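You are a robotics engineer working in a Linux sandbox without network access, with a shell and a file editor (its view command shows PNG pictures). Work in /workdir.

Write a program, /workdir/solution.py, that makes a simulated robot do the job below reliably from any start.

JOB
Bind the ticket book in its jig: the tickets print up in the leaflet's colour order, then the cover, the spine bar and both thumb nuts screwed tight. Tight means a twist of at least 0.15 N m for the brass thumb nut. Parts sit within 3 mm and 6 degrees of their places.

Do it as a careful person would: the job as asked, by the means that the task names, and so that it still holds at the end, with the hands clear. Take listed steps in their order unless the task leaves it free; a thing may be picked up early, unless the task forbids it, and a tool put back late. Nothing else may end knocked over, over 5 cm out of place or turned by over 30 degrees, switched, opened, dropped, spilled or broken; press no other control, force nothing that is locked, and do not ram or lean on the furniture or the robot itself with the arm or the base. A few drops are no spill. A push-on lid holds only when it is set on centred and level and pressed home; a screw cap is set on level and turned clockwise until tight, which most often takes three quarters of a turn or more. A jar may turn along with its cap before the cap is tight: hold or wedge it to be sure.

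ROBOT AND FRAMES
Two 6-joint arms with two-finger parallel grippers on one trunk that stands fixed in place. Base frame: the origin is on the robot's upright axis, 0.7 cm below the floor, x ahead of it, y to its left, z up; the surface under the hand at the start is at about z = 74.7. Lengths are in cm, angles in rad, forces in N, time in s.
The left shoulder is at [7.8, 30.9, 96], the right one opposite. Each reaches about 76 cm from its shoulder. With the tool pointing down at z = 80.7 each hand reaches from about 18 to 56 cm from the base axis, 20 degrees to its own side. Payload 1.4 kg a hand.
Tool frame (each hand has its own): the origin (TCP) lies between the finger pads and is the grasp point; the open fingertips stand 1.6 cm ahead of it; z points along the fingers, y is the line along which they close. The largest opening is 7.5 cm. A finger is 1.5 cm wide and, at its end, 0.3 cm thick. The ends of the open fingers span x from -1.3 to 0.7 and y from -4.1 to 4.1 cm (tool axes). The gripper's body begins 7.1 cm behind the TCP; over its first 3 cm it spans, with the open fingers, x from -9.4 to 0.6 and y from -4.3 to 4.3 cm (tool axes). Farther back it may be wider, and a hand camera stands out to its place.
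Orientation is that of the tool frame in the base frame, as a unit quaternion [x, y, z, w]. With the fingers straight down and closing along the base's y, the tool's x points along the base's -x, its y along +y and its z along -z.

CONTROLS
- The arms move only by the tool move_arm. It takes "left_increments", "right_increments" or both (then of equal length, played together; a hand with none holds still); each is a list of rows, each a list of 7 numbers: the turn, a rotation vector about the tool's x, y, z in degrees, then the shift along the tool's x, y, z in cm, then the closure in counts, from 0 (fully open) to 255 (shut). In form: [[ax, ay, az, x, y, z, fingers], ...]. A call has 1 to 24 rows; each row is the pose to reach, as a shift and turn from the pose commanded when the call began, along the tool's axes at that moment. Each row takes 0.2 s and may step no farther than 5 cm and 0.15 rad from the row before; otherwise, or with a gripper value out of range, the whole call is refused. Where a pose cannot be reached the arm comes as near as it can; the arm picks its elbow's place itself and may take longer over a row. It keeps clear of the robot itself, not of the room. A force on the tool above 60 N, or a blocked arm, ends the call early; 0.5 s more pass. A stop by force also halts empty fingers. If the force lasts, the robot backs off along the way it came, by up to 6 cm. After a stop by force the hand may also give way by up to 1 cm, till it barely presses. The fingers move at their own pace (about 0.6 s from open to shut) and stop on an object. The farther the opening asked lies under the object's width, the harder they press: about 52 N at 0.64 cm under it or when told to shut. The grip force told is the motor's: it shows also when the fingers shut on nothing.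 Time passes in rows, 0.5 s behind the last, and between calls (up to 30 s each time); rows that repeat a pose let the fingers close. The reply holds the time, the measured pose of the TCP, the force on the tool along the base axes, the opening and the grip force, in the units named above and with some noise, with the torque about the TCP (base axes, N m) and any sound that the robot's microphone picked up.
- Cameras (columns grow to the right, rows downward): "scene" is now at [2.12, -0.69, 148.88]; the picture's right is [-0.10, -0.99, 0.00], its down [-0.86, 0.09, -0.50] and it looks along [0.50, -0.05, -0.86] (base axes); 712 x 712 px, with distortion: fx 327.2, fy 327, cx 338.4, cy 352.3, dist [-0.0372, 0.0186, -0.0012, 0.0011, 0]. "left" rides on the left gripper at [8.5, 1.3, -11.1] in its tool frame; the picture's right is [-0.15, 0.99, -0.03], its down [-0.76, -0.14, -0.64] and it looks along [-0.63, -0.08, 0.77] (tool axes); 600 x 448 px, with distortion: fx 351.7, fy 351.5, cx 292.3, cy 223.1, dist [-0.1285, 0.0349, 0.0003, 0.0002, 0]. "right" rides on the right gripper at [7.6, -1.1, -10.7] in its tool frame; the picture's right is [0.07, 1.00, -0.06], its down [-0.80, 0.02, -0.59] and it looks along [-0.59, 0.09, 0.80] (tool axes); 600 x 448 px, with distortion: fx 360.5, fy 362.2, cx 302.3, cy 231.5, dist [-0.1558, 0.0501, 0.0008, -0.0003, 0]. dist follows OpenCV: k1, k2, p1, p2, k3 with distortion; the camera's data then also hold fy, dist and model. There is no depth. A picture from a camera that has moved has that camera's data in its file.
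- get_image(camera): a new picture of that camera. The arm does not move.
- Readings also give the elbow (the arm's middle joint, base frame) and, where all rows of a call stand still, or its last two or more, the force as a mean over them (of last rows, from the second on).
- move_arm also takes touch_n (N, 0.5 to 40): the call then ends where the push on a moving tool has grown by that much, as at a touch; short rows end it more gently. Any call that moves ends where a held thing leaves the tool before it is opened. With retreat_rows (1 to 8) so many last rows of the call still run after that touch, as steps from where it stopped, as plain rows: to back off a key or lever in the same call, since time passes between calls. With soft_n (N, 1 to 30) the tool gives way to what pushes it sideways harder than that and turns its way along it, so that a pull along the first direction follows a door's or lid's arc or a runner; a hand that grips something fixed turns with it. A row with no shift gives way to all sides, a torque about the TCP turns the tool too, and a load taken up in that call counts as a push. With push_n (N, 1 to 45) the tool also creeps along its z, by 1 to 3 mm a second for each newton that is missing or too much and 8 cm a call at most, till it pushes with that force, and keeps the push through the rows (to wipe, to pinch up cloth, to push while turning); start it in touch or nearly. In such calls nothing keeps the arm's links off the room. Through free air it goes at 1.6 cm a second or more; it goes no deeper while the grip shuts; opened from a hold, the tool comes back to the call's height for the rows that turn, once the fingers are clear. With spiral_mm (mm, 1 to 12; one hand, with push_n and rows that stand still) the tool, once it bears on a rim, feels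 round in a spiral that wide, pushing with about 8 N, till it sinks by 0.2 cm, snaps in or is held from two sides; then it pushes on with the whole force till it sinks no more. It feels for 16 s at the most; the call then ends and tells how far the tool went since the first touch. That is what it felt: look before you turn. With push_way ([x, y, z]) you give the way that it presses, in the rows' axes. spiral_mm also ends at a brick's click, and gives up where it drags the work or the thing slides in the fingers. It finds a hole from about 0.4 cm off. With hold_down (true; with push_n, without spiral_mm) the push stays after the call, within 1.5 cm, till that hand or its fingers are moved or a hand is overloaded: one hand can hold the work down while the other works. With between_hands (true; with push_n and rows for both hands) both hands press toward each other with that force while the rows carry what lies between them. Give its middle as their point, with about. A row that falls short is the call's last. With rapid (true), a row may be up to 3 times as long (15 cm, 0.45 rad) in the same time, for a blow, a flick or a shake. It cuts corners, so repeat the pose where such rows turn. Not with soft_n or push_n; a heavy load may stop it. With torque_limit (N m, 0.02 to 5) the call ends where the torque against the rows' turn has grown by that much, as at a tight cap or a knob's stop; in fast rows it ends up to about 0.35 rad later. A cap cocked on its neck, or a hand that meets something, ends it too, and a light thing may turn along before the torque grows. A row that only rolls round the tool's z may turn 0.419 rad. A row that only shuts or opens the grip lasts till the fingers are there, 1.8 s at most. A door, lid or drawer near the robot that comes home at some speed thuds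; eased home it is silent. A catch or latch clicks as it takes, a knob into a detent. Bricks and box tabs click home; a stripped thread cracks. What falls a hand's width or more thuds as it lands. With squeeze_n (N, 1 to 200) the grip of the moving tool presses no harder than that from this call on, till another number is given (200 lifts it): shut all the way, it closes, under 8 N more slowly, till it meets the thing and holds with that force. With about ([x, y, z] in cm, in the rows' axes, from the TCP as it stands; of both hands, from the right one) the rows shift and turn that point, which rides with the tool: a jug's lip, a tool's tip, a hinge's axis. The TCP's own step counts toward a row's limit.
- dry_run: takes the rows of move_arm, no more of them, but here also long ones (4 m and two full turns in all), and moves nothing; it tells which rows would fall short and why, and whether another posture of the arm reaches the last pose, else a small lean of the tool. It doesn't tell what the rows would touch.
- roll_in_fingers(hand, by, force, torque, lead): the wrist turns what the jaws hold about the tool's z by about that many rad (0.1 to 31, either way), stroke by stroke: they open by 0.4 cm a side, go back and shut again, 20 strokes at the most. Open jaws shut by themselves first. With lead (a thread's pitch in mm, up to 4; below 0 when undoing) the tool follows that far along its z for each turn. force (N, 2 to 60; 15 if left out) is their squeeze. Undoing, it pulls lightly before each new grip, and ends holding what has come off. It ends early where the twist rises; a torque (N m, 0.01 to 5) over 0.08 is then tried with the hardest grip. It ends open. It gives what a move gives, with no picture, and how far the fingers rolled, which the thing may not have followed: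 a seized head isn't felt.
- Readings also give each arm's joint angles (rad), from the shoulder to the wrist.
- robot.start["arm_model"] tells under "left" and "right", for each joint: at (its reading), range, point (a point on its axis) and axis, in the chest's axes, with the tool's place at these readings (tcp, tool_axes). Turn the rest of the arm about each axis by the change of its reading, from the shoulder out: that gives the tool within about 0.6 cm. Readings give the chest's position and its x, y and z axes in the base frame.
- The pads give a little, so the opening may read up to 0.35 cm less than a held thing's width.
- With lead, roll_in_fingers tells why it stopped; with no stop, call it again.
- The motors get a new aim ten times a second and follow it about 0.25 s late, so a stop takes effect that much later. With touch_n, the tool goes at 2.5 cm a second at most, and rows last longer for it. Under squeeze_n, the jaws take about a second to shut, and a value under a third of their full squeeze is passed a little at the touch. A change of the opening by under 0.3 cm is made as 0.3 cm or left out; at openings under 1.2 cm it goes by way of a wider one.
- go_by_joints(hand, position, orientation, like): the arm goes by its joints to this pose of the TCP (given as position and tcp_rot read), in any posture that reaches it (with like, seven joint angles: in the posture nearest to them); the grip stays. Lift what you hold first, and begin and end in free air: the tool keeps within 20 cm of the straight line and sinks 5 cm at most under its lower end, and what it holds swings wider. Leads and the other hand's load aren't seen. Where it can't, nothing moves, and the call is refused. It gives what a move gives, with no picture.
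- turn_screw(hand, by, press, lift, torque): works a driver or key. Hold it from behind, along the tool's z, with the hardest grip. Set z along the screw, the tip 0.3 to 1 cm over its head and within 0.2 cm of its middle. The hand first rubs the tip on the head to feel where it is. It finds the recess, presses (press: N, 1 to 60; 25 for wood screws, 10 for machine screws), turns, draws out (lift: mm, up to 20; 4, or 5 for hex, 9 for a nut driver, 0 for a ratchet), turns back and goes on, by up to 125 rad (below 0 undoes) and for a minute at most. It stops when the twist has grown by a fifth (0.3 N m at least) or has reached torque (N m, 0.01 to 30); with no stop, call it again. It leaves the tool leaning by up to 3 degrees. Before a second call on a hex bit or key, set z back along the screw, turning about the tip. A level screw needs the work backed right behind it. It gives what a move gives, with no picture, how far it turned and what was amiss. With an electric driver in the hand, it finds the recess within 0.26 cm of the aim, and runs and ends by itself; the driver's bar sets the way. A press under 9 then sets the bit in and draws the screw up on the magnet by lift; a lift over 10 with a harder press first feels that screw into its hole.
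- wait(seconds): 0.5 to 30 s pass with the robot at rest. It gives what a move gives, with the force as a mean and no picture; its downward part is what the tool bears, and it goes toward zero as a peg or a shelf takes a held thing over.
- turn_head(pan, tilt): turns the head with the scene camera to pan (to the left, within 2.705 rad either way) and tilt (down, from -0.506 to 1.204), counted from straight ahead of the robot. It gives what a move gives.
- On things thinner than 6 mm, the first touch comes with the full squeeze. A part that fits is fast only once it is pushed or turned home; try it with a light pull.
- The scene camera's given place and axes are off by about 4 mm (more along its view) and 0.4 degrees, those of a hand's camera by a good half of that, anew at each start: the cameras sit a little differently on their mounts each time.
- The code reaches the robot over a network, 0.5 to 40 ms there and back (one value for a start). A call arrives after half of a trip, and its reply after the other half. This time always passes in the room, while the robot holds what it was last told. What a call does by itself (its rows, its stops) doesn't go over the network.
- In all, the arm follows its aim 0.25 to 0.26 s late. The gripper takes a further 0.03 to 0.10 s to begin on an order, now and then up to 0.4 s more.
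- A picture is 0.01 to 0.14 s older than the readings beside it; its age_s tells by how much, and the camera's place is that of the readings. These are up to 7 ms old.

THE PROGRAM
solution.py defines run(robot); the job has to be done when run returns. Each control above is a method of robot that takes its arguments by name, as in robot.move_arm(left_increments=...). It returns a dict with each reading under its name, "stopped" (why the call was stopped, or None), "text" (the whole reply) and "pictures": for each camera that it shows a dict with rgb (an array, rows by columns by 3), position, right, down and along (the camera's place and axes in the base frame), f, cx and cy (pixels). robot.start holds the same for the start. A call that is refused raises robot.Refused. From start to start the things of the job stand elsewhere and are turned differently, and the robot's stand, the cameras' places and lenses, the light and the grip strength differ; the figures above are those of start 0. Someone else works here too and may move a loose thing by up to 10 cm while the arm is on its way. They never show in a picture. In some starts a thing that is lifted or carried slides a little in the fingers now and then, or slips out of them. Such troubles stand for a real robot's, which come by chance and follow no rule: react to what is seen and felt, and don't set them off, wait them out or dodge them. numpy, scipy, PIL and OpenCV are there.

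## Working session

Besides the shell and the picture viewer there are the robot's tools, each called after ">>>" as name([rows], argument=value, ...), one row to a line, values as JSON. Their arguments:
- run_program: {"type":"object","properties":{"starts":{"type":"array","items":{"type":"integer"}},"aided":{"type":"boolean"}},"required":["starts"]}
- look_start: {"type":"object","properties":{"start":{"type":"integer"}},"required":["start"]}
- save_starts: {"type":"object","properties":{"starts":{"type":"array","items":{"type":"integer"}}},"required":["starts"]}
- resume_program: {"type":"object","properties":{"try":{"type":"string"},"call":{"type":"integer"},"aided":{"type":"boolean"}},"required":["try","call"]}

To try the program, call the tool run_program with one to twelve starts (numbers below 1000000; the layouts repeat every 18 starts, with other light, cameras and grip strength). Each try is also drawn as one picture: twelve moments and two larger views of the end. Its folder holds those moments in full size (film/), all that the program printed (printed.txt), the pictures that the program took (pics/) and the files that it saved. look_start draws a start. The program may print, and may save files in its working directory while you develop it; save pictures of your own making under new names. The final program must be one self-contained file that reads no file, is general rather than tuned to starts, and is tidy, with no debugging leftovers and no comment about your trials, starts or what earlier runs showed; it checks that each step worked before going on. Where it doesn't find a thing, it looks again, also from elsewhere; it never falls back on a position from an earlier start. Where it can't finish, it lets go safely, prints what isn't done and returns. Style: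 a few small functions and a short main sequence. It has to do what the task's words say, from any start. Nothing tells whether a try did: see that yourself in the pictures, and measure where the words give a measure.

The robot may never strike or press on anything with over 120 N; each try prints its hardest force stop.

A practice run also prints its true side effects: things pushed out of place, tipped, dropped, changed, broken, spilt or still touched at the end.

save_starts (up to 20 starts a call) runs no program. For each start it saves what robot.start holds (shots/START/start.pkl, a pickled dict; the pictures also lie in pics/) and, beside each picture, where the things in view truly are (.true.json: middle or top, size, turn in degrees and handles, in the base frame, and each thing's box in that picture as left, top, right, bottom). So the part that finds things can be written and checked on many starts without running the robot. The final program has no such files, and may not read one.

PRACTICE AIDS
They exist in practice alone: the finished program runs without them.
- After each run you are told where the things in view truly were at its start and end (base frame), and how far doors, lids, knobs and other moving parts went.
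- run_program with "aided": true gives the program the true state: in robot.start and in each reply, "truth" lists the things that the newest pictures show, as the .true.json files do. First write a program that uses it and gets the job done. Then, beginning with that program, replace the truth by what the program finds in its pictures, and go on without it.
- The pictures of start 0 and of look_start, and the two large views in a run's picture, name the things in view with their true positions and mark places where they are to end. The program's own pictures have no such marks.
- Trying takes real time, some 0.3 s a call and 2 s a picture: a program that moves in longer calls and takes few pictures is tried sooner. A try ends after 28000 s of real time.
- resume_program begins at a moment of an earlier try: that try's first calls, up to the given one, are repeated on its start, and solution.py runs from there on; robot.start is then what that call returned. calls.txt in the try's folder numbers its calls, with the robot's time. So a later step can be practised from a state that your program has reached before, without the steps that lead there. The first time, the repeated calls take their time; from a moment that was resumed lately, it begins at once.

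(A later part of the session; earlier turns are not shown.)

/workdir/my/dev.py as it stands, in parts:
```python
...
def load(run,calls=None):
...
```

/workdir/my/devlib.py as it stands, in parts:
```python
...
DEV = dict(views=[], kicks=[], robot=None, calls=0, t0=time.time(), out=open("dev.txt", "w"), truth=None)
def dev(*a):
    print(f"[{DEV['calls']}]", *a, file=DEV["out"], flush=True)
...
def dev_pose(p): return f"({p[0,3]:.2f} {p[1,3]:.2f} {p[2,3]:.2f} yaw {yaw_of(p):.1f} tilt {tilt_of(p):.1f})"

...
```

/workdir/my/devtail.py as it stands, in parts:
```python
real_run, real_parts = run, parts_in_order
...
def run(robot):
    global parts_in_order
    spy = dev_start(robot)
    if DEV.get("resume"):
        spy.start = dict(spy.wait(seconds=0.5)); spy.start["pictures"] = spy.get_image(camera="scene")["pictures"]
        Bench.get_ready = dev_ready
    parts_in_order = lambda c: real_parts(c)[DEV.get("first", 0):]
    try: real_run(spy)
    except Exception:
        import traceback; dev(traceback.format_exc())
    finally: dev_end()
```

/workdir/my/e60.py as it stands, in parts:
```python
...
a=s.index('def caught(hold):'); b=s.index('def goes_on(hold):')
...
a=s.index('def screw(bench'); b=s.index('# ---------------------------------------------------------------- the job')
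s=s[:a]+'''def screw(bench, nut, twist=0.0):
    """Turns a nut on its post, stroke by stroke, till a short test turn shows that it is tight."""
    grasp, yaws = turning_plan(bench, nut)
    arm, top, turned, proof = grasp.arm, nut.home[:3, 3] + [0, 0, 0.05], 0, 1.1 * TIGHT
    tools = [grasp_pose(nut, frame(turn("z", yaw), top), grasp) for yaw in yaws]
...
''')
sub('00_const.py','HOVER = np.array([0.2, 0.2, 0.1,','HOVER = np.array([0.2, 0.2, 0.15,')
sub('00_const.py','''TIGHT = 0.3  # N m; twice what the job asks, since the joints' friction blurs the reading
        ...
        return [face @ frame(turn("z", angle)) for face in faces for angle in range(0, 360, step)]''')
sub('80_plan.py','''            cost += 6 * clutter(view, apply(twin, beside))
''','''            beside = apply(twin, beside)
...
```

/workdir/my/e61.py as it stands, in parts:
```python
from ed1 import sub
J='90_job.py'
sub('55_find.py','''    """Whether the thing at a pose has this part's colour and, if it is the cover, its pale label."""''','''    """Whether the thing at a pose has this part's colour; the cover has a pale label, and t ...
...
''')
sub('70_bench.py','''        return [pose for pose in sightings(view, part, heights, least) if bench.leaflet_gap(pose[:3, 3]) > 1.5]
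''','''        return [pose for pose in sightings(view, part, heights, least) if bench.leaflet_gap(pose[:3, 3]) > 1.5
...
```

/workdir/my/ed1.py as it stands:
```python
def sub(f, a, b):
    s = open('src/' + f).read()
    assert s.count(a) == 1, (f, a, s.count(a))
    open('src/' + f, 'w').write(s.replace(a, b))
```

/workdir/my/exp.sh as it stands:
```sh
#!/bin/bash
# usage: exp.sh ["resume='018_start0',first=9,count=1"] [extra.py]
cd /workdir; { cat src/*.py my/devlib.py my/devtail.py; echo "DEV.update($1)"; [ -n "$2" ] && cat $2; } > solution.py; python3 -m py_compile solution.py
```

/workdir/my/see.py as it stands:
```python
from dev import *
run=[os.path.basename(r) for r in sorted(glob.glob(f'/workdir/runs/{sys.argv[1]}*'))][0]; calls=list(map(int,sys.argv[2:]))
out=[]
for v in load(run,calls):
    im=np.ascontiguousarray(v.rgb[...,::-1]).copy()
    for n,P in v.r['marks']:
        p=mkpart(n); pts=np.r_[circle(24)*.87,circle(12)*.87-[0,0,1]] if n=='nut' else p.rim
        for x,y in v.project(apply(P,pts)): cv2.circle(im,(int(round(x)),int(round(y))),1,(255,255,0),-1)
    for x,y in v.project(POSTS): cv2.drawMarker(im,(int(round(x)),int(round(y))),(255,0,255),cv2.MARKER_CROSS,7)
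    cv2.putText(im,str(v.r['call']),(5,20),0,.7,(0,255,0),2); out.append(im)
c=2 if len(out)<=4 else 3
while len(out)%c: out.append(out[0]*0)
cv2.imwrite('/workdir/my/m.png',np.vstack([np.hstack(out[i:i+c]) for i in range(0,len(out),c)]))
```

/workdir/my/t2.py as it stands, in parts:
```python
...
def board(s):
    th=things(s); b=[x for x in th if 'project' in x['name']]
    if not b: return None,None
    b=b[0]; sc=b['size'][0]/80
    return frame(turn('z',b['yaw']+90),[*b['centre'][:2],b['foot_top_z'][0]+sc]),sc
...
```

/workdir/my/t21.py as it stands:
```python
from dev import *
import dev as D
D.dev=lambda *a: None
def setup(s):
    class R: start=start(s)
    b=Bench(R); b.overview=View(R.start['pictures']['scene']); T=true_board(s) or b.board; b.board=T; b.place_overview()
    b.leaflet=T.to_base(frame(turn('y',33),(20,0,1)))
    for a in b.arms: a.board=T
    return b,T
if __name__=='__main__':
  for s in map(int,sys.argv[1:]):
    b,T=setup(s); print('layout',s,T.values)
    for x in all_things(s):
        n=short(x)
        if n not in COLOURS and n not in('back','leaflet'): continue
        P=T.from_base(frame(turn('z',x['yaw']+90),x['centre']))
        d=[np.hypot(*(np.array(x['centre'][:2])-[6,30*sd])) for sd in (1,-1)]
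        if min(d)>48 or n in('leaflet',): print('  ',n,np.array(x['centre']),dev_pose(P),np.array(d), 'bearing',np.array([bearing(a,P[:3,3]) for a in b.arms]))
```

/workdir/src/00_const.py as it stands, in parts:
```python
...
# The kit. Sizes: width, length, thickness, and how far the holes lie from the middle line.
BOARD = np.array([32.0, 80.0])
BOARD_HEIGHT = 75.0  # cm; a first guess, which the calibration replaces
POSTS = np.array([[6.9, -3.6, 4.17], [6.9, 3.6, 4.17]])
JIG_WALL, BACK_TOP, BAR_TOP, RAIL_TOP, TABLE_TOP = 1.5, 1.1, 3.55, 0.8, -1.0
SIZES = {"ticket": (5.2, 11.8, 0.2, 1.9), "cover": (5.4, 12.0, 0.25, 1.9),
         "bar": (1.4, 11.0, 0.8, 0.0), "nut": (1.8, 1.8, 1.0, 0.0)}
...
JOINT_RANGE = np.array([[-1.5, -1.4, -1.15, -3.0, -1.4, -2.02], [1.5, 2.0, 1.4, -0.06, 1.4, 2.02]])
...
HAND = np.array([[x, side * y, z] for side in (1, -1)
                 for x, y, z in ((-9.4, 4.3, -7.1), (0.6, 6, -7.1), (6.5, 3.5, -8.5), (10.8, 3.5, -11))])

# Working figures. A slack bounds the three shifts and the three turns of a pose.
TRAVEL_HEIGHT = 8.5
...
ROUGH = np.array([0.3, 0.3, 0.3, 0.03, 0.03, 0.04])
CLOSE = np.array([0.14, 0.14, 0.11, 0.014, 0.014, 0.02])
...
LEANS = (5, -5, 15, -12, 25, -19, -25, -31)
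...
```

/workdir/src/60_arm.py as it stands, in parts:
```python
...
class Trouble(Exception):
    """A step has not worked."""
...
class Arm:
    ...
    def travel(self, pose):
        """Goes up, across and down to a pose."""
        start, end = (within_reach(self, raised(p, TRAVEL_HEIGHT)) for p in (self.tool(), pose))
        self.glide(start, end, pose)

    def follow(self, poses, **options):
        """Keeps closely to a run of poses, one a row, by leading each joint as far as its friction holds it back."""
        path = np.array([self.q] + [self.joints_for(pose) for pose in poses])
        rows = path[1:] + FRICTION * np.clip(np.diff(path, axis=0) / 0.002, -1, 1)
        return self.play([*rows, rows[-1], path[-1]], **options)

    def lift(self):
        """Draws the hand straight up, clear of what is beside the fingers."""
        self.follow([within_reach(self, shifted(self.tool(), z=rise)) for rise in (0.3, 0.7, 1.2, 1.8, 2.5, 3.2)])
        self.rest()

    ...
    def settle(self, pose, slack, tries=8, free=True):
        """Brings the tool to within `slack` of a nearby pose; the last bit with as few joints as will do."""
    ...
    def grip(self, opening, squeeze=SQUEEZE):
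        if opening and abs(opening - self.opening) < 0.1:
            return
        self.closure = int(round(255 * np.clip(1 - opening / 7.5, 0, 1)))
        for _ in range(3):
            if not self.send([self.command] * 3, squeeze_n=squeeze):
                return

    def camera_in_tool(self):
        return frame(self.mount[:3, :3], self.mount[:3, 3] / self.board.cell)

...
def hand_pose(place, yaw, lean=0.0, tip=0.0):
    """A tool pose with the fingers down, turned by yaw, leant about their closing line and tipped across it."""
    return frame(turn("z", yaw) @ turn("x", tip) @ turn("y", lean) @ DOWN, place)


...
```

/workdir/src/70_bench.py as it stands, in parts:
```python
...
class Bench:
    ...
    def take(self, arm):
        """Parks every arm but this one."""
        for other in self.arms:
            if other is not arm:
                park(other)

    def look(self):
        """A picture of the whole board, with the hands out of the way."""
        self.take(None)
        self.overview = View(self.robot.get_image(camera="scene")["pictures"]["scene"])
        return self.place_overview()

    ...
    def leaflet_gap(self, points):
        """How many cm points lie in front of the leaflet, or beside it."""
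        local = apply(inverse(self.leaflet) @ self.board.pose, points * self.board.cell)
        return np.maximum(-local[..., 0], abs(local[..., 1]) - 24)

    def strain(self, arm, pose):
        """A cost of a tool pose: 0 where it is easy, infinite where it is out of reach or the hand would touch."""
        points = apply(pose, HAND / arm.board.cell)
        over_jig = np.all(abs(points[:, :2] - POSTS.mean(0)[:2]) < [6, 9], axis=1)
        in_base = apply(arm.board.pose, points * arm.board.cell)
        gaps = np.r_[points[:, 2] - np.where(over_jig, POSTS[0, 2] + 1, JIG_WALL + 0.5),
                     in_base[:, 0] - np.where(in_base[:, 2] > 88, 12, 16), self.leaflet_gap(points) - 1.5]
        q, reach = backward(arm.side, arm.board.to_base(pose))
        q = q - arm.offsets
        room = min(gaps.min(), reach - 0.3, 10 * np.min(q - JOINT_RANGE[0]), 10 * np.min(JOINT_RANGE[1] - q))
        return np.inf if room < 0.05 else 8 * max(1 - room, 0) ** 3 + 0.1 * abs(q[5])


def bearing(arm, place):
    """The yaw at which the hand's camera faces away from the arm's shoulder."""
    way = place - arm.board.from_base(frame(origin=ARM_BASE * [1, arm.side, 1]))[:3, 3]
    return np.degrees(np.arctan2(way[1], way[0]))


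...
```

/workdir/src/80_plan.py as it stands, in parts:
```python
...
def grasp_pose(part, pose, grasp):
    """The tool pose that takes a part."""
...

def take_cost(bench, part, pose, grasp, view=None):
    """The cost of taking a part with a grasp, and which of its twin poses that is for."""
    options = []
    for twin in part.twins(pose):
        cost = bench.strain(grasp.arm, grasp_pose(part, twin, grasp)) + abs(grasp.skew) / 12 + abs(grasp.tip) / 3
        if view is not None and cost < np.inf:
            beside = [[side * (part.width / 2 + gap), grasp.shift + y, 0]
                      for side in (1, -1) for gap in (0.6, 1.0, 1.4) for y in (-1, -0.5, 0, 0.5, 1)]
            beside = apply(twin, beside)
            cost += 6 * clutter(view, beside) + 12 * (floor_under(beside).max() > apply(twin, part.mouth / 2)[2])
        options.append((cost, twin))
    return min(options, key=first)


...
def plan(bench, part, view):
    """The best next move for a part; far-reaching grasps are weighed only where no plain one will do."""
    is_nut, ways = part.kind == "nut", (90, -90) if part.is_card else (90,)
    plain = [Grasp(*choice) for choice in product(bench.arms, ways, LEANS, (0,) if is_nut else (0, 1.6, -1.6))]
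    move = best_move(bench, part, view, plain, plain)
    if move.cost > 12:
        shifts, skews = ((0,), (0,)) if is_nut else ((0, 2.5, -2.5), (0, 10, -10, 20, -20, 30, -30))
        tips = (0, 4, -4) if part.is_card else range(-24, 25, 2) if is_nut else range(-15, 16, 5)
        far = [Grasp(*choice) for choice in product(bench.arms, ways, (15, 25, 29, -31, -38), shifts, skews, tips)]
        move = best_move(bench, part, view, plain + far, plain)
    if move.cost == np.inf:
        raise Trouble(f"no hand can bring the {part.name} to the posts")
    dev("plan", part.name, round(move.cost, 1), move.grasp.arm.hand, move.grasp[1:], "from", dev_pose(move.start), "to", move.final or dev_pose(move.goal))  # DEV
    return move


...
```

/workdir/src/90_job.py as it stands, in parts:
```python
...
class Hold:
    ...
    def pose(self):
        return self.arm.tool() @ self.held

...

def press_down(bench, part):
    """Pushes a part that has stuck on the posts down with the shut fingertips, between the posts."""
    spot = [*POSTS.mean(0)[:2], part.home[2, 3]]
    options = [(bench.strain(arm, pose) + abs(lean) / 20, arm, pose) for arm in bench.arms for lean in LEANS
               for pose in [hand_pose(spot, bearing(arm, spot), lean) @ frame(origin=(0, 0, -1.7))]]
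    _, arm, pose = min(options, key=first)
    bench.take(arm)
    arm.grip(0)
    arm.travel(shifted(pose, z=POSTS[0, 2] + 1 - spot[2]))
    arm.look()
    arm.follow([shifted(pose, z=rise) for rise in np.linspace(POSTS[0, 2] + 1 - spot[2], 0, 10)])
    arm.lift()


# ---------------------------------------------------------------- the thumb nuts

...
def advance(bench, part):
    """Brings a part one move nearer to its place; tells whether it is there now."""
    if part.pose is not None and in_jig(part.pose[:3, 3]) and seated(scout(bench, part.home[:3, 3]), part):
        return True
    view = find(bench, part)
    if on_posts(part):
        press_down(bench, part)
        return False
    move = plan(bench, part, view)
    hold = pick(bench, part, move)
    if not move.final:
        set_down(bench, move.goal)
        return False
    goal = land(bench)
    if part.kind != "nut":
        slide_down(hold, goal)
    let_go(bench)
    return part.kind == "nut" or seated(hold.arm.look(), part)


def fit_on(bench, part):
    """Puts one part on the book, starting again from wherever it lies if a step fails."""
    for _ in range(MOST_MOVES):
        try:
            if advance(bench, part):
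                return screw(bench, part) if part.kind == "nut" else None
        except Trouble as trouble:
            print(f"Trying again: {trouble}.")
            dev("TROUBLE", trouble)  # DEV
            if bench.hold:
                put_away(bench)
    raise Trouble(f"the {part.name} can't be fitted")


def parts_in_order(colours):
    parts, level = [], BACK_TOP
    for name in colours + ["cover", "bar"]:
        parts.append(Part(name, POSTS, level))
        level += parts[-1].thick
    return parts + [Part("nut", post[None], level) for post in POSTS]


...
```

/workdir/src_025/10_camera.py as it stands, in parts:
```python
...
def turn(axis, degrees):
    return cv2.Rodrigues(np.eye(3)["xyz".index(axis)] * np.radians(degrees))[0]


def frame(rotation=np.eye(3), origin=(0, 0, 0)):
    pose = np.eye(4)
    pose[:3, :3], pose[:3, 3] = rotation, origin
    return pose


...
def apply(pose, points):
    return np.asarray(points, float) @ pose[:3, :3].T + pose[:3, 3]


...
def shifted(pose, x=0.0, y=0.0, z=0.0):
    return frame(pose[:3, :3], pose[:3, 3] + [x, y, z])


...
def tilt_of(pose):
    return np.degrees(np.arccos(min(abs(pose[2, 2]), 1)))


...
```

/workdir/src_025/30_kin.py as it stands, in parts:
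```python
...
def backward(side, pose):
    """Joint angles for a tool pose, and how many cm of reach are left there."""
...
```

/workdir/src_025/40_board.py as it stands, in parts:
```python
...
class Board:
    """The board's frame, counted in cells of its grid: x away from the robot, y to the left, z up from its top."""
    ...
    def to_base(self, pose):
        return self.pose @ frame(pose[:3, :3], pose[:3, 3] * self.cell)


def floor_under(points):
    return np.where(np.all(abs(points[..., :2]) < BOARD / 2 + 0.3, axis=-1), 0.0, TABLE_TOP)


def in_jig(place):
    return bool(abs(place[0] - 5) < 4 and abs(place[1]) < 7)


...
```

```bash
cd /workdir/my; cat > t41.py <<'EOF'
from t21 import *
s=11
b,T=setup(s)
c=pickle.load(open('/workdir/runs/025_start11/cal.pkl','rb'))
b.leaflet=c['leaflet']; b.board=Board(*c['board'])
for a,(bv,a.mount,a.offsets,a.kicks) in zip(b.arms,c['arms']): a.board=Board(*bv)
place=np.array([15.79,5.82,0.2]); arm=b.arms[1]
way=turn('z',bearing(arm,place))[:,0]
def parts(pose):
    points = apply(pose, HAND / arm.board.cell)
    over_jig = np.all(abs(points[:, :2] - POSTS.mean(0)[:2]) < [6, 9], axis=1)
    q, reach = backward(arm.side, arm.board.to_base(pose)); q=q-arm.offsets
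    return np.array([(points[:, 2] - np.where(over_jig, POSTS[0, 2] + 1, JIG_WALL + 0.5)).min(), (b.leaflet_gap(points)-1.5).min(), reach, 10*np.min(q - JOINT_RANGE[0]), 10*np.min(JOINT_RANGE[1] - q)]),q
if __name__=='__main__':
 for yaw,sg in ((-90,1),(90,-1),(-60,1),(60,-1)):
  for lean in (-15,5,25):
    for tip in (20,28,36,44):
        spot=place+way*(1.6+abs(tip)/70)
        p=hand_pose(spot,bearing(arm,place)+yaw,lean,sg*tip)@frame(origin=(0,0,-1.6))
        print(yaw,lean,sg*tip,*parts(p))
EOF
python3 t41.py; grep -n "plan nut" ../runs/025_start11/dev.txt | head -3
```

```text
-90 -15 20 [ 0.81  2.56 -3.43 -1.88  4.76] [ 0.4   1.5  -1.34 -0.54 -0.27 -1.58]
-90 -15 28 [-0.44  3.69 -0.14 -1.88  4.73] [ 0.4   1.53 -1.34 -0.7  -0.27 -1.58]
-90 -15 36 [-1.79  4.67  2.88  4.39  7.63] [ 0.4   1.24 -0.67 -1.22 -0.27 -1.58]
-90 -15 44 [-3.19  5.49  5.51  4.39  8.4 ] [ 0.4   1.16 -0.41 -1.54 -0.27 -1.58]
-90 5 20 [ 1.26 -0.82 -4.06 -1.88  4.8 ] [ 0.29  1.52 -1.34 -0.54  0.11 -1.48]
-90 5 28 [-0.02  0.1  -0.93 -1.88  4.56] [ 0.29  1.54 -1.34 -0.71  0.13 -1.48]
-90 5 36 [-1.4   0.93  1.94  3.61  6.89] [ 0.28  1.31 -0.79 -1.16  0.14 -1.49]
-90 5 44 [-2.85  1.65  4.43  5.26  7.79] [ 0.28  1.22 -0.5  -1.5   0.16 -1.49]
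-90 25 20 [ 0.42 -4.54 -6.45 -1.88  4.31] [ 0.2   1.57 -1.34 -0.51  0.49 -1.37]
-90 25 28 [-0.54 -3.88 -3.77 -1.88  4.1 ] [ 0.2   1.59 -1.34 -0.67  0.51 -1.38]
-90 25 36 [-1.88 -3.25 -1.31 -1.88  3.8 ] [ 0.19  1.62 -1.34 -0.84  0.54 -1.38]
-90 25 44 [-3.27 -2.66  0.84  1.72  5.16] [ 0.18  1.48 -0.98 -1.21  0.57 -1.4 ]
90 -15 -20 [ 0.81 -0.39 -3.43 -1.88  4.45] [ 0.38  1.5  -1.34 -0.54  0.26  1.58]
90 -15 -28 [-0.44  0.55 -0.14 -1.88  4.45] [ 0.38  1.53 -1.34 -0.7   0.26  1.57]
90 -15 -36 [-1.79  1.36  2.88  4.83  4.45] [ 0.38  1.24 -0.67 -1.22  0.26  1.57]
90 -15 -44 [-3.19  2.03  5.51  7.44  4.46] [ 0.38  1.16 -0.41 -1.54  0.26  1.57]
90 5 -20 [ 1.26  2.32 -4.06 -1.88  4.8 ] [ 0.49  1.52 -1.34 -0.54 -0.13  1.47]
90 5 -28 [-0.02  3.49 -0.93 -1.88  4.56] [ 0.49  1.54 -1.34 -0.71 -0.14  1.48]
90 5 -36 [-1.4   4.57  1.94  3.61  5.4 ] [ 0.5   1.31 -0.79 -1.16 -0.16  1.48]
90 5 -44 [-2.85  5.53  4.43  6.46  5.33] [ 0.5   1.22 -0.5  -1.5  -0.17  1.49]
90 25 -20 [ 0.42  2.84 -6.45 -1.88  4.31] [ 0.58  1.57 -1.34 -0.51 -0.5   1.37]
90 25 -28 [-0.54  3.98 -3.77 -1.88  4.1 ] [ 0.59  1.59 -1.34 -0.67 -0.53  1.37]
90 25 -36 [-1.88  4.76 -1.31 -1.88  3.8 ] [ 0.59  1.62 -1.34 -0.84 -0.55  1.38]
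90 25 -44 [-3.27  5.35  0.84  1.72  5.16] [ 0.6   1.48 -0.98 -1.21 -0.58  1.39]
-60 -15 20 [ 0.81  0.33 -3.53 -1.88  4.93] [ 0.34  1.51 -1.34 -0.62 -0.05 -1.04]
-60 -15 28 [-0.44  1.02 -0.82 -1.88  4.68] [ 0.32  1.53 -1.34 -0.77  0.03 -1.06]
-60 -15 36 [-1.79  1.58  1.64  3.17  6.79] [ 0.3   1.32 -0.83 -1.18  0.11 -1.09]
-60 -15 44 [-3.19  1.84  3.75  5.79  7.59] [ 0.28  1.24 -0.57 -1.48  0.18 -1.12]
-60 5 20 [ 1.26 -3.9  -8.88 -1.88  3.74] [ 0.26  1.52 -1.34 -0.43  0.27 -0.94]
-60 5 28 [-0.02 -3.31 -6.37 -1.88  4.61] [ 0.24  1.54 -1.34 -0.56  0.36 -0.94]
-60 5 36 [-1.4  -2.81 -4.05 -1.88  4.33] [ 0.22  1.57 -1.34 -0.71  0.45 -0.96]
-60 5 44 [-2.85 -2.56 -1.98 -1.88  3.95] [ 0.2   1.61 -1.34 -0.87  0.54 -0.99]
-60 25 20 [  0.42  -7.95 -15.26  -1.88   1.44] [ 0.21  1.57 -1.34 -0.2   0.54 -0.77]
-60 25 28 [ -0.36  -7.49 -13.27  -1.88   2.5 ] [ 0.19  1.58 -1.34 -0.31  0.64 -0.75]
-60 25 36 [ -1.17  -7.07 -11.41  -1.88   3.66] [ 0.17  1.6  -1.34 -0.43  0.73 -0.74]
-60 25 44 [-2.   -6.84 -9.68 -1.88  3.79] [ 0.15  1.62 -1.34 -0.56  0.83 -0.75]
60 -15 -20 [ 0.81  2.01 -3.53 -1.88  4.93] [ 0.44  1.51 -1.34 -0.62  0.03  1.04]
60 -15 -28 [-0.44  3.23 -0.82 -1.88  4.68] [ 0.46  1.53 -1.34 -0.77 -0.04  1.05]
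60 -15 -36 [-1.79  4.38  1.64  3.17  6.79] [ 0.48  1.32 -0.83 -1.18 -0.12  1.08]
60 -15 -44 [-3.19  5.41  3.75  5.79  7.59] [ 0.5   1.24 -0.57 -1.48 -0.2   1.12]
60 5 -20 [ 1.26  1.42 -8.88 -1.88  3.74] [ 0.52  1.52 -1.34 -0.43 -0.29  0.93]
60 5 -28 [-0.02  2.41 -6.37 -1.88  4.61] [ 0.54  1.54 -1.34 -0.56 -0.37  0.94]
60 5 -36 [-1.4   3.32 -4.05 -1.88  4.33] [ 0.56  1.57 -1.34 -0.71 -0.46  0.95]
60 5 -44 [-2.85  4.12 -1.98 -1.88  3.95] [ 0.58  1.61 -1.34 -0.87 -0.55  0.98]
60 25 -20 [  0.42   1.33 -15.26  -1.88   1.44] [ 0.58  1.57 -1.34 -0.2  -0.56  0.77]
60 25 -28 [ -0.36   1.59 -13.27  -1.88   2.5 ] [ 0.59  1.58 -1.34 -0.31 -0.65  0.75]
60 25 -36 [ -1.17   1.72 -11.41  -1.88   3.66] [ 0.61  1.6  -1.34 -0.43 -0.74  0.74]
60 25 -44 [-2.    1.86 -9.68 -1.88  3.79] [ 0.63  1.62 -1.34 -0.56 -0.84  0.74]
125:[621] plan nut 0.6 right (90, -12, 0, 0, 0) from (-0.19 9.60 1.00 yaw -50.0 tilt 0.0) to True
164:[891] plan nut 18.0 right (90, 25, 0, 0, -20) from (15.79 5.82 1.00 yaw 50.0 tilt 0.0) to (-7.00 0.00 1.00 yaw -0.0 tilt 0.0)
```

```bash
cd /workdir; cat > my/e62.py <<'EOF'
from ed1 import sub
J='90_job.py'
s=open('src/'+J).read()
a=s.index('def press_down('); b=s.index('# ---------------------------------------------------------------- the thumb nuts')
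s=s[:a]+'''# ---------------------------------------------------------------- work with the shut fingers

def point_at(bench, choices, rise):
    """Brings the shut fingertips over the easiest of these (arm, pose) choices; gives its arm and tool pose."""
    tools = [(arm, pose @ frame(origin=(0, 0, -1.65))) for arm, pose in choices]
    cost, arm, tool = min(((bench.strain(arm, tool, SHUT_HAND) + tilt_of(tool) / 20, arm, tool) for arm, tool in tools),
                          key=first)
    if cost == np.inf:
        raise Trouble("neither hand reaches that far")
    dev("  point at", arm.hand, round(cost, 1), dev_pose(tool))  # DEV
    bench.take(arm)
    arm.grip(0)
    arm.travel(shifted(tool, z=rise))
    arm.look()
    return arm, tool


def press_down(bench, part):
    """Pushes a part that has stuck on the posts down, between the posts."""
    spot, rise = [*POSTS.mean(0)[:2], part.home[2, 3]], POSTS[0, 2] + 1 - part.home[2, 3]
    arm, tool = point_at(bench, [(arm, hand_pose(spot, bearing(arm, spot), lean))
                                 for arm, lean in product(bench.arms, LEANS)], rise)
    arm.follow([shifted(tool, z=z) for z in np.linspace(rise, 0.05, 10)])
    arm.lift()


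def draw_nearer(bench, nut):
    """Rakes a nut that lies too far off for a grasp toward the shoulder, with the hand tipped outward."""
    def behind(arm, side, lean, tip):
        yaw = bearing(arm, nut.pose[:3, 3])
        spot = nut.pose[:3, 3] + turn("z", yaw) @ [nut.width / 2 + 0.7 + tip / 70, 0, 0.4 - nut.pose[2, 3]]
        return arm, hand_pose(spot, yaw + 90 * side, lean, -side * tip)

    arm, tool = point_at(bench, [behind(*c) for c in product(bench.arms, (1, -1), (0, -8), range(20, 40, 2))], 3)
    for rise, slack in ((1.5, ROUGH), (1.0, CLOSE), (0, CLOSE)):
        arm.settle(shifted(tool, z=rise), slack)
        arm.look()
    inward = -turn("z", bearing(arm, nut.pose[:3, 3]))[:2, 0]
    arm.follow([shifted(tool, *(inward * step)) for step in np.linspace(0.3, 4.8, 16)])
    dev("  raked to", dev_pose(arm.tool()), arm.look() and "")  # DEV
    arm.lift()


'''+s[b:]
open('src/'+J,'w').write(s)
sub(J,'''    move = plan(bench, part, view)
''','''    move = plan(bench, part, view)
    if move.cost == np.inf:
        if part.kind != "nut" or floor_under(part.pose[:3, 3]) < 0:
            raise Trouble(f"no hand can bring the {part.name} to the posts")
        draw_nearer(bench, part)
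        return False
''')
sub('80_plan.py','''    if move.cost == np.inf:
        raise Trouble(f"no hand can bring the {part.name} to the posts")
''','')
sub('80_plan.py','range(-24, 25, 2) if is_nut','range(-12, 13, 2) if is_nut')
sub('70_bench.py','def strain(self, arm, pose):','def strain(self, arm, pose, hand=HAND):')
sub('70_bench.py','apply(pose, HAND / arm.board.cell)','apply(pose, hand / arm.board.cell)')
sub('00_const.py','''(10.8, 3.5, -11))])
''','''(10.8, 3.5, -11))])
SHUT_HAND = HAND.clip([-np.inf, -4.3, -np.inf], [np.inf, 4.3, np.inf])
''')
sub(J,'''            dev("TROUBLE", trouble)  # DEV
''','''            dev_trouble(trouble)  # DEV
''')
open('my/devlib.py','a').write('''
def dev_trouble(trouble):
    dev("TROUBLE", trouble); DEV["troubles"] = DEV.get("troubles", 0) + 1
    if DEV["troubles"] >= DEV.get("most", 6): raise SystemError("dev stop: troubles")
''')
EOF
PYTHONPATH=my python3 my/e62.py; my/exp.sh "resume='025_start11',first=10,count=1,aim=1,most=3"; sed -n 878,884p runs/025_start11/calls.txt | cut -c1-150; grep -n "STEP" runs/025_start11/dev.txt
```

```text
878 1137.9 s move_arm
879 1139.2 s move_arm
880 1141.4 s move_arm
881 1142.1 s go_by_joints
882 1146.1 s move_arm
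883 1146.8 s go_by_joints
884 1146.8 s get_image
4:[51] == STEP 0 red t 30.6 55.0 real 75
15:[108] == STEP 1 orange t 30.6 113.7 real 192
25:[149] == STEP 2 yellow t 30.6 165.7 real 279
36:[191] == STEP 3 green t 30.6 217.9 real 379
55:[275] == STEP 4 blue t 272.8 326.6 real 543
71:[346] == STEP 5 purple t 381.2 419.7 real 668
86:[431] == STEP 6 pink t 471.2 527.3 real 849
96:[480] == STEP 7 cover t 471.2 583.5 real 952
112:[566] == STEP 8 bar t 633.9 690.5 real 1139
122:[611] == STEP 9 nut t 633.9 747.5 real 1226
161:[881] == STEP 10 nut t 633.9 1142.1 real 2951
```

>>> resume_program(try="025_start11", call=881, aided=true)

```text
start 11: the program ran to its end; ended at 1150 s after 7 calls; force stops 0; side effects: none; picture: runs/026_start11/film.png
truly, at the start (base frame, cm): red gift ticket middle [43.1, -40.0, 75.9], turned -116.0 degrees; orange gift ticket middle [44.5, -26.2, 75.9], turned 85.0 degrees; yellow gift ticket middle [55.5, -26.7, 75.9], turned 85.0 degrees; green gift ticket middle [48.0, 19.9, 75.9], turned -81.0 degrees; blue gift ticket middle [46.6, 5.9, 75.9], turned 79.0 degrees; purple gift ticket middle [59.5, 18.8, 75.9], turned 72.0 degrees; pink gift ticket middle [54.5, -41.4, 75.9], turned 113.0 degrees; ticket book cover middle [58.6, 4.8, 76.0], turned 87.0 degrees; spine bar middle [36.8, -23.5, 75.4], turned 84.0 degrees; brass thumb nut middle [50.4, -1.2, 75.5], turned -125.0 degrees; brass thumb nut middle [65.6, -6.2, 75.5], turned -76.0 degrees; grey project board middle [49.9, -10.5, 75.3], turned -94.0 degrees; ticket book back middle [54.8, -10.9, 77.5], turned -94.0 degrees
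truly, at the end (base frame, cm): red gift ticket middle [54.8, -11.0, 76.2], turned -95.0 degrees; orange gift ticket middle [54.8, -11.0, 76.4], turned -95.0 degrees; yellow gift ticket middle [54.8, -10.9, 76.5], turned -95.0 degrees; green gift ticket middle [54.8, -10.9, 76.7], turned -95.0 degrees; blue gift ticket middle [54.8, -11.0, 76.9], turned -95.0 degrees; purple gift ticket middle [54.8, -10.9, 77.1], turned -95.0 degrees; pink gift ticket middle [54.8, -10.9, 77.3], turned -95.0 degrees; ticket book cover middle [54.8, -10.9, 77.5], turned -95.0 degrees; spine bar middle [56.6, -11.0, 78.0], turned -95.0 degrees; brass thumb nut middle [56.3, -14.6, 78.9], turned 5.0 degrees; brass thumb nut middle [65.6, -6.2, 75.5], turned -76.0 degrees
```

```bash
cd /workdir; d=$(ls -d runs/026_*); grep -v "turned\|stopped" $d/dev.txt | cut -c1-220 | head -70
```

```text
[0] true board [ 49.9  -10.5   75.08  -4.     0.98] 0.9775
[7] Traceback (most recent call last):
  File "solution.py", line 1756, in run
    try: real_run(spy)
         ~~~~~~~~^^^^^
  File "solution.py", line 1669, in run
    first_nut = to_do[-2]
                ~~~~~^^^^
IndexError: list index out of range

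[7] real time 2738 cpu 3
```

```bash
cd /workdir; python3 - <<'EOF'
s=open('my/devtail.py').read()
old='''    parts_in_order = lambda c: real_parts(c)[DEV.get("first", 0):]
'''
if old in s:
    s=s.replace(old,'''    def parts_in_order(c):
        class Rest(list):
            def __getitem__(self, i): return parts[i] if i < 0 else list.__getitem__(self, i)
        parts = real_parts(c)
        return Rest(parts[DEV.get("first", 0):])
''')
    open('my/devtail.py','w').write(s)
EOF
tail -22 my/devtail.py; grep -c "def draw_nearer" src/90_job.py; my/exp.sh "resume='025_start11',first=10,count=1,aim=1,most=3"; tail -1 solution.py
```

```text
real_run, real_parts = run, parts_in_order
def dev_ready(bench):
    c = pickle.load(open(f"/workdir/runs/{DEV['resume']}/cal.pkl", "rb"))
    bench.order, bench.leaflet, bench.board = c["order"], c["leaflet"], Board(*c["board"])
    for a, (b, a.mount, a.offsets, a.kicks) in zip(bench.arms, c["arms"]):
        a.board = Board(*b); a.closure = int(255 * (1 - a.opening / 7.5)); a.rest()
    bench.look()
def run(robot):
    global parts_in_order
    spy = dev_start(robot)
    if DEV.get("resume"):
        spy.start = dict(spy.wait(seconds=0.5)); spy.start["pictures"] = spy.get_image(camera="scene")["pictures"]
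        Bench.get_ready = dev_ready
    def parts_in_order(c):
        class Rest(list):
            def __getitem__(self, i): return parts[i] if i < 0 else list.__getitem__(self, i)
        parts = real_parts(c)
        return Rest(parts[DEV.get("first", 0):])
    try: real_run(spy)
    except Exception:
        import traceback; dev(traceback.format_exc())
    finally: dev_end()
1
DEV.update(resume='025_start11',first=10,count=1,aim=1,most=3)
```

>>> resume_program(try="025_start11", call=881, aided=true)

```text
start 11: the program ran to its end; ended at 1258 s after 93 calls; force stops 0; side effects: the hand isn't clear of tbook cover; picture: runs/027_start11/film.png
truly, at the start (base frame, cm): red gift ticket middle [43.1, -40.0, 75.9], turned -116.0 degrees; orange gift ticket middle [44.5, -26.2, 75.9], turned 85.0 degrees; yellow gift ticket middle [55.5, -26.7, 75.9], turned 85.0 degrees; green gift ticket middle [48.0, 19.9, 75.9], turned -81.0 degrees; blue gift ticket middle [46.6, 5.9, 75.9], turned 79.0 degrees; purple gift ticket middle [59.5, 18.8, 75.9], turned 72.0 degrees; pink gift ticket middle [54.5, -41.4, 75.9], turned 113.0 degrees; ticket book cover middle [58.6, 4.8, 76.0], turned 87.0 degrees; spine bar middle [36.8, -23.5, 75.4], turned 84.0 degrees; brass thumb nut middle [50.4, -1.2, 75.5], turned -125.0 degrees; brass thumb nut middle [65.6, -6.2, 75.5], turned -76.0 degrees; grey project board middle [49.9, -10.5, 75.3], turned -94.0 degrees; ticket book back middle [54.8, -10.9, 77.5], turned -94.0 degrees
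truly, at the end (base frame, cm): red gift ticket middle [54.7, -11.0, 76.2], turned -95.0 degrees; orange gift ticket middle [54.7, -11.0, 76.4], turned -95.0 degrees; yellow gift ticket middle [54.7, -10.9, 76.5], turned -95.0 degrees; green gift ticket middle [54.7, -10.9, 76.7], turned -95.0 degrees; blue gift ticket middle [54.7, -11.0, 76.9], turned -95.0 degrees; purple gift ticket middle [54.8, -10.9, 77.1], turned -94.0 degrees; pink gift ticket middle [54.8, -10.9, 77.3], turned -95.0 degrees; ticket book cover middle [54.7, -10.9, 77.5], turned -95.0 degrees; spine bar middle [56.5, -11.0, 78.0], turned -94.0 degrees; brass thumb nut middle [56.3, -14.6, 78.9], turned 6.0 degrees; brass thumb nut middle [61.4, -8.1, 75.5], turned -81.0 degrees; ticket book back middle [54.7, -10.9, 77.5], turned -94.0 degrees; grey project board middle [49.9, -10.5, 75.3], turned -94.0 degrees; ticket book leaflet middle [79.6, -21.6, 87.3], turned -92.0 degrees
Trying again: the nut doesn't lie as it did.
Trying again: the nut doesn't lie as it did.
Trying again: the nut doesn't lie as it did.
```

```bash
cd /workdir; d=$(ls -d runs/0* | tail -1); echo $d; grep -v "turned\|stopped" $d/dev.txt | cut -c1-220 | head -70
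```

```text
runs/027_start11
[0] true board [ 49.9  -10.5   75.08  -4.     0.98] 0.9775
[7] == STEP 10 nut t 1144.2 1149.6 real 8
[12]   sighted nut (15.50 5.75 0.70 yaw -0.0 tilt 0.0)
[16]   nut flat [15.75  5.8   0.91] 1.08 free (15.74 5.78 0.94 yaw 120.2 tilt 3.1) 1.08
[16] plan nut inf left (90, 5, 0, 0, 0) from (15.75 5.80 1.00 yaw -0.0 tilt 0.0) to True
[16]   point at right 3.1 (16.81 6.33 1.80 yaw 116.5 tilt 32.0)
[35]   raked to (12.73 4.10 1.60 yaw 116.8 tilt 32.2) 
[41]   sighted nut (11.50 3.50 0.70 yaw -0.0 tilt 0.0)
[44]   nut flat [11.56  3.47  1.01] 1.18 free (11.56 3.48 1.01 yaw 120.2 tilt 0.0) 1.18
[44] plan nut 3.0 right (90, -31, 0, 0, 0) from (11.56 3.47 1.00 yaw -70.0 tilt 0.0) to True
[48]   nut measured [11.69  3.51  1.  ] 0.58
[50]   nut measured [11.62  3.5   1.  ] 0.48
[56]   view NOT placed 0.7411764705882353
[56]   nut measured [12.18  3.17  1.  ] 0.17
[56] TROUBLE the nut doesn't lie as it did
[60]   sighted nut (11.50 3.50 0.70 yaw -0.0 tilt 0.0)
[63]   nut flat [11.56  3.47  1.01] 1.18 free (11.56 3.48 1.01 yaw 120.2 tilt 0.0) 1.18
[63] plan nut 3.0 right (90, -31, 0, 0, 0) from (11.56 3.47 1.00 yaw -70.0 tilt 0.0) to True
[67]   nut measured [11.69  3.49  1.  ] 0.65
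[69]   nut measured [10.56  3.48  1.  ] 0.48
[69]   SHIFTED [-1.13 -0.01  0.    0.    0.    0.  ]
[72]   view NOT placed 0.6118980169971672
[72]   nut measured [11.14  3.99  1.  ] 0.16
[72] TROUBLE the nut doesn't lie as it did
[77]   sighted nut (11.50 3.50 0.70 yaw -0.0 tilt 0.0)
[80]   nut flat [11.56  3.47  1.01] 1.18 free (11.56 3.48 1.01 yaw 136.0 tilt 1.9) 1.18
[80] plan nut 3.0 right (90, -31, 0, 0, 0) from (11.56 3.47 1.00 yaw -60.0 tilt 0.0) to True
[84]   nut measured [11.64  3.52  1.  ] 0.89
[87]   nut measured [11.61  3.54  1.  ] 0.54
[93]   view NOT placed None
[93]   nut measured [11.66  3.63  1.  ] 0.28
[93] TROUBLE the nut doesn't lie as it did
[93] Traceback (most recent call last):
  File "solution.py", line 1646, in fit_on
    if advance(bench, part):
       ~~~~~~~^^^^^^^^^^^^^
  File "solution.py", line 1631, in advance
    hold = pick(bench, part, move)
  File "solution.py", line 1349, in pick
    raise Trouble(f"the {part.name} doesn't lie as it did")
<run_path>.Trouble: the nut doesn't lie as it did

During handling of the above exception, another exception occurred:

Traceback (most recent call last):
  File "solution.py", line 1760, in run
    try: real_run(spy)
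         ~~~~~~~~^^^^^
  File "solution.py", line 1672, in run
    fit_on(bench, to_do[0])
    ~~~~~~^^^^^^^^^^^^^^^^^
  File "solution.py", line 1650, in fit_on
    dev_trouble(trouble)  # DEV
    ~~~~~~~~~~~^^^^^^^^^
  File "solution.py", line 1739, in dev_trouble
    if DEV["troubles"] >= DEV.get("most", 6): raise SystemError("dev stop: troubles")
                                              ^^^^^^^^^^^^^^^^^^^^^^^^^^^^^^^^^^^^^^^
SystemError: dev stop: troubles

[93] real time 222 cpu 8
```

```bash
cd /workdir/my; python3 see.py 027_start11 35 48 50 56
```

```text
(no output)
```

View /workdir/my/m.png

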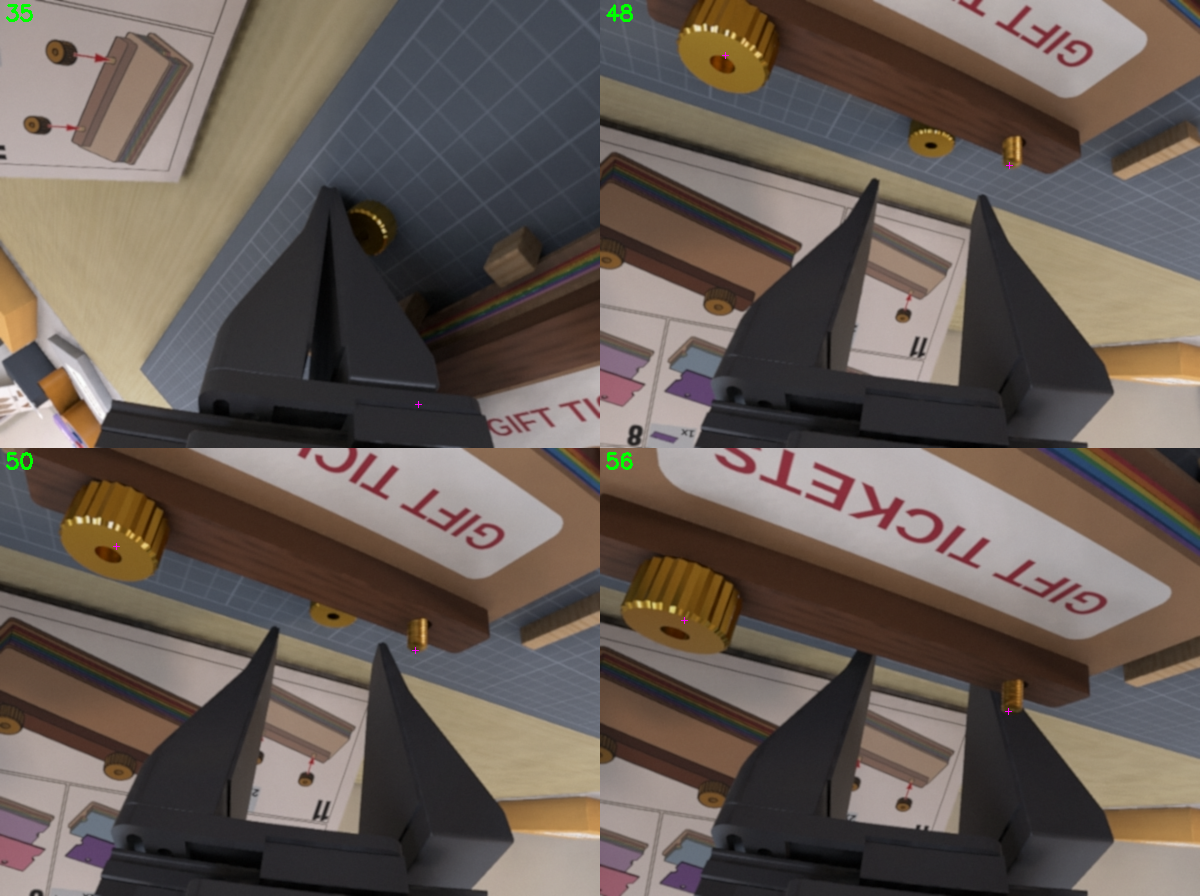

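```bash
cd /workdir; cat > my/e63.py <<'EOF'
from ed1 import sub
P='80_plan.py'
sub(P,'''def take_cost(''','''def behind_book(part, pose, eye):
    """Whether the book, as high as it is by now, hides a small part from a camera."""
    sight = np.linspace(apply(pose, part.mouth), eye, 30)
    over_book = np.all(abs(sight[:, :2] - JIG) < np.array(SIZES["cover"][:2]) / 2 + 0.4, axis=1)
    return not part.is_card and not over_book[0] and np.any(over_book & (sight[:, 2] < part.level + 0.3))


def take_cost(''')
sub(P,'''        cost = bench.strain(grasp.arm, grasp_pose(part, twin, grasp)) + abs(grasp.skew) / 12 + abs(grasp.tip) / 3
''','''        tool = grasp_pose(part, twin, grasp)
        cost = bench.strain(grasp.arm, tool) + abs(grasp.skew) / 12 + abs(grasp.tip) / 3
''')
sub(P,'''            beside = [[side * (part.width / 2 + gap), grasp.shift + y, 0]
                      for side in (1, -1) for gap in (0.6, 1.0, 1.4) for y in (-1, -0.5, 0, 0.5, 1)]
            beside = apply(twin, beside)
''','''            beside = apply(twin, [[side * (part.width / 2 + gap), grasp.shift + y, 0]
                                  for side in (1, -1) for gap in (0.6, 1.0, 1.4) for y in (-1, -0.5, 0, 0.5, 1)])
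''')
sub(P,'''        options.append((cost, twin))
''','''            cost += 15 * behind_book(part, twin, (tool @ grasp.arm.camera_in_tool())[:3, 3])
        options.append((cost, twin))
''')
sub('00_const.py','''BOARD = np.array([32.0, 80.0])
''','''BOARD, JIG = np.array([32.0, 80.0]), np.array([5.0, 0.0])
''')
sub('40_board.py','bool(abs(place[0] - 5) < 4 and abs(place[1]) < 7)','bool(np.all(abs(place[:2] - JIG) < [4, 7]))')
EOF
PYTHONPATH=my python3 my/e63.py; my/exp.sh "resume='025_start11',first=10,count=1,aim=1,most=3"
```

```text
(no output)
```

>>> resume_program(try="025_start11", call=881, aided=true)

```text
start 11: the program ran to its end; ended at 1597 s after 303 calls; force stops 0; side effects: none; picture: runs/028_start11/film.png
truly, at the start (base frame, cm): red gift ticket middle [43.1, -40.0, 75.9], turned -116.0 degrees; orange gift ticket middle [44.5, -26.2, 75.9], turned 85.0 degrees; yellow gift ticket middle [55.5, -26.7, 75.9], turned 85.0 degrees; green gift ticket middle [48.0, 19.9, 75.9], turned -81.0 degrees; blue gift ticket middle [46.6, 5.9, 75.9], turned 79.0 degrees; purple gift ticket middle [59.5, 18.8, 75.9], turned 72.0 degrees; pink gift ticket middle [54.5, -41.4, 75.9], turned 113.0 degrees; ticket book cover middle [58.6, 4.8, 76.0], turned 87.0 degrees; spine bar middle [36.8, -23.5, 75.4], turned 84.0 degrees; brass thumb nut middle [50.4, -1.2, 75.5], turned -125.0 degrees; brass thumb nut middle [65.6, -6.2, 75.5], turned -76.0 degrees; grey project board middle [49.9, -10.5, 75.3], turned -94.0 degrees; ticket book back middle [54.8, -10.9, 77.5], turned -94.0 degrees
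truly, at the end (base frame, cm): red gift ticket middle [54.8, -11.0, 76.2], turned -95.0 degrees; orange gift ticket middle [54.8, -11.0, 76.4], turned -95.0 degrees; yellow gift ticket middle [54.8, -10.9, 76.5], turned -96.0 degrees; green gift ticket middle [54.8, -10.9, 76.7], turned -95.0 degrees; blue gift ticket middle [54.7, -11.0, 76.9], turned -95.0 degrees; purple gift ticket middle [54.8, -10.9, 77.1], turned -95.0 degrees; pink gift ticket middle [54.8, -10.9, 77.3], turned -95.0 degrees; ticket book cover middle [54.8, -10.9, 77.5], turned -95.0 degrees; spine bar middle [56.6, -11.0, 78.0], turned -95.0 degrees; brass thumb nut middle [56.3, -14.6, 78.9], turned 1.0 degrees; brass thumb nut middle [56.9, -7.5, 78.9], turned 19.0 degrees
```

```bash
cd /workdir; d=$(ls -d runs/0* | tail -1); echo $d; grep -v "stopped" $d/dev.txt | cut -c1-200 | head -110
```

```text
runs/028_start11
[0] true board [ 49.9  -10.5   75.08  -4.     0.98] 0.9775
[7] == STEP 10 nut t 1144.1 1149.6 real 8
[12]   sighted nut (15.50 5.75 0.70 yaw -0.0 tilt 0.0)
[16]   nut flat [15.75  5.8   0.91] 1.08 free (15.73 5.78 0.96 yaw 120.2 tilt 4.5) 1.08
[16] plan nut inf left (90, 5, 0, 0, 0) from (15.75 5.80 1.00 yaw -0.0 tilt 0.0) to True
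[16]   point at right 3.1 (16.81 6.32 1.80 yaw 116.5 tilt 32.0)
[36]   UNSETTLED [-0.13  0.01 -0.13 -0.44 -0.41 -0.37]
[42]   raked to (12.85 3.93 1.60 yaw 116.7 tilt 32.3) 
[48]   sighted nut (11.50 3.50 0.70 yaw -0.0 tilt 0.0)
[51]   nut flat [11.46  3.53  1.01] 1.18 free (11.49 3.54 0.99 yaw 131.0 tilt 1.6) 1.18
[51] plan nut 3.9 right (90, -31, 0, 0, 0) from (11.46 3.53 1.00 yaw -30.0 tilt 0.0) to True
[55]   nut measured [11.46  3.55  1.  ] 0.94
[58]   nut measured [11.46  3.49  1.  ] 0.95
[68]   nut measured [11.51  3.46  1.  ] 0.85
[69]   gripped 1.68 [-0.1   0.07 -0.01 -0.15 -0.22 -0.32]
[70]     held (11.47 3.62 1.00 yaw -29.7 tilt 0.3) 0.81 moved [-0.03  0.14 -0.07  0.    0.    0.  ] 1.68
[79]       aiming 0.64 [0.01 0.08 0.  ]
[81]     held (6.87 3.48 5.59 yaw -49.1 tilt 0.7) 0.92 moved [-0.18 -0.11  0.    0.    0.    0.  ] 1.68
[81]       aiming 0.42 [0.25 0.09 0.  ]
[83]       aiming 0.46 [0.13 0.05 0.  ]
[85]       aiming 0.48 [0.07 0.01 0.  ]
[87]       aiming 0.48 [0.06 0.01 0.  ]
[89]       aiming 0.51 [0.02 0.01 0.  ]
[89]     aim 5 [0.15 0.09 0.51 0.71 0.22 1.11] [0.02 0.01 0.  ]
[91]     held (7.00 3.65 4.95 yaw -48.9 tilt 1.0) 0.91 moved [0.14 0.17 0.   0.   0.   0.  ] 1.59
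[91]     depth 0.22 (7.00 3.65 4.95 yaw -48.9 tilt 1.0) [2.7, 0.4, 0.4]
[92]   turned (6.95 3.67 4.96 yaw -68.0 tilt 0.2) 1.59 [-0.4, 0.1, 0.9] 0.09
[92]   LANDED 0 [0. 0. 0.]
[103]   turned (6.79 3.67 4.69 yaw -128.4 tilt 0.5) 1.63 [-9.2, -7.2, -0.5] 0.08
[111]   turned (6.95 3.79 4.65 yaw -128.1 tilt 0.6) 1.63 [5.0, 3.8, 1.4] 0.07
[121]   turned (6.98 3.64 4.63 yaw -128.0 tilt 0.2) 1.63 [7.3, 5.6, 2.1] 0.06
[133]   turned (6.78 3.73 4.67 yaw -128.4 tilt 0.7) 1.63 [-10.2, -6.6, -0.4] 0.08
[141]   turned (6.86 3.66 4.68 yaw -128.2 tilt 0.5) 1.63 [-3.2, -1.1, -0.4] 0.11
[152]   turned (6.93 3.74 4.64 yaw -128.2 tilt 0.4) 1.61 [7.1, 4.3, 2.3] 0.09
[163]   turned (6.80 3.65 4.79 yaw -128.5 tilt 0.5) 1.61 [-8.5, -6.8, -0.5] 0.04
[173]   turned (6.84 3.74 4.68 yaw -128.1 tilt 0.7) 1.61 [-2.1, -0.8, 0.3] 0.1
[183]   turned (6.88 3.67 4.68 yaw -127.9 tilt 0.6) 1.59 [5.5, 3.3, 1.3] 0.08
[194]   turned (6.88 3.67 4.65 yaw -128.1 tilt 0.6) 1.56 [-1.8, -1.9, -0.1] 0.1
[204]   turned (6.82 3.72 4.67 yaw -128.2 tilt 0.6) 1.54 [-6.2, -3.1, 1.0] 0.06
[212]   turned (6.92 3.64 4.62 yaw -128.0 tilt 0.5) 1.54 [7.4, 4.9, 2.4] 0.11
[222]   turned (6.94 3.79 4.65 yaw -128.0 tilt 0.3) 1.54 [2.9, 1.9, 0.6] 0.08
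[237]   turned (6.85 3.60 4.71 yaw -128.5 tilt 0.4) 1.54 [-6.9, -5.4, 0.3] 0.09
[245]   turned (6.92 3.59 4.69 yaw -128.2 tilt 0.3) 1.54 [-0.5, -0.5, 1.0] 0.08
[255]   turned (6.89 3.70 4.70 yaw -128.1 tilt 0.3) 1.54 [-0.8, -1.0, 1.8] 0.08
[262]   turned (7.02 3.68 4.92 yaw -128.3 tilt 0.2) 1.5 [1.0, 0.3, 0.1] 0.09
[270]   turned (6.93 3.70 4.67 yaw -86.1 tilt 1.0) 1.52 [-0.7, -0.8, -0.1] -0.2
[285]   turned (6.83 3.64 4.59 yaw 0.5 tilt 0.5) 1.52 [-0.3, -0.4, 0.2] 0.42
[297]   turned (6.79 -3.63 4.61 yaw 8.8 tilt 0.3) 1.63 [1.0, 0.3, 0.7] 0.38
[303] real time 1956 cpu 8
```

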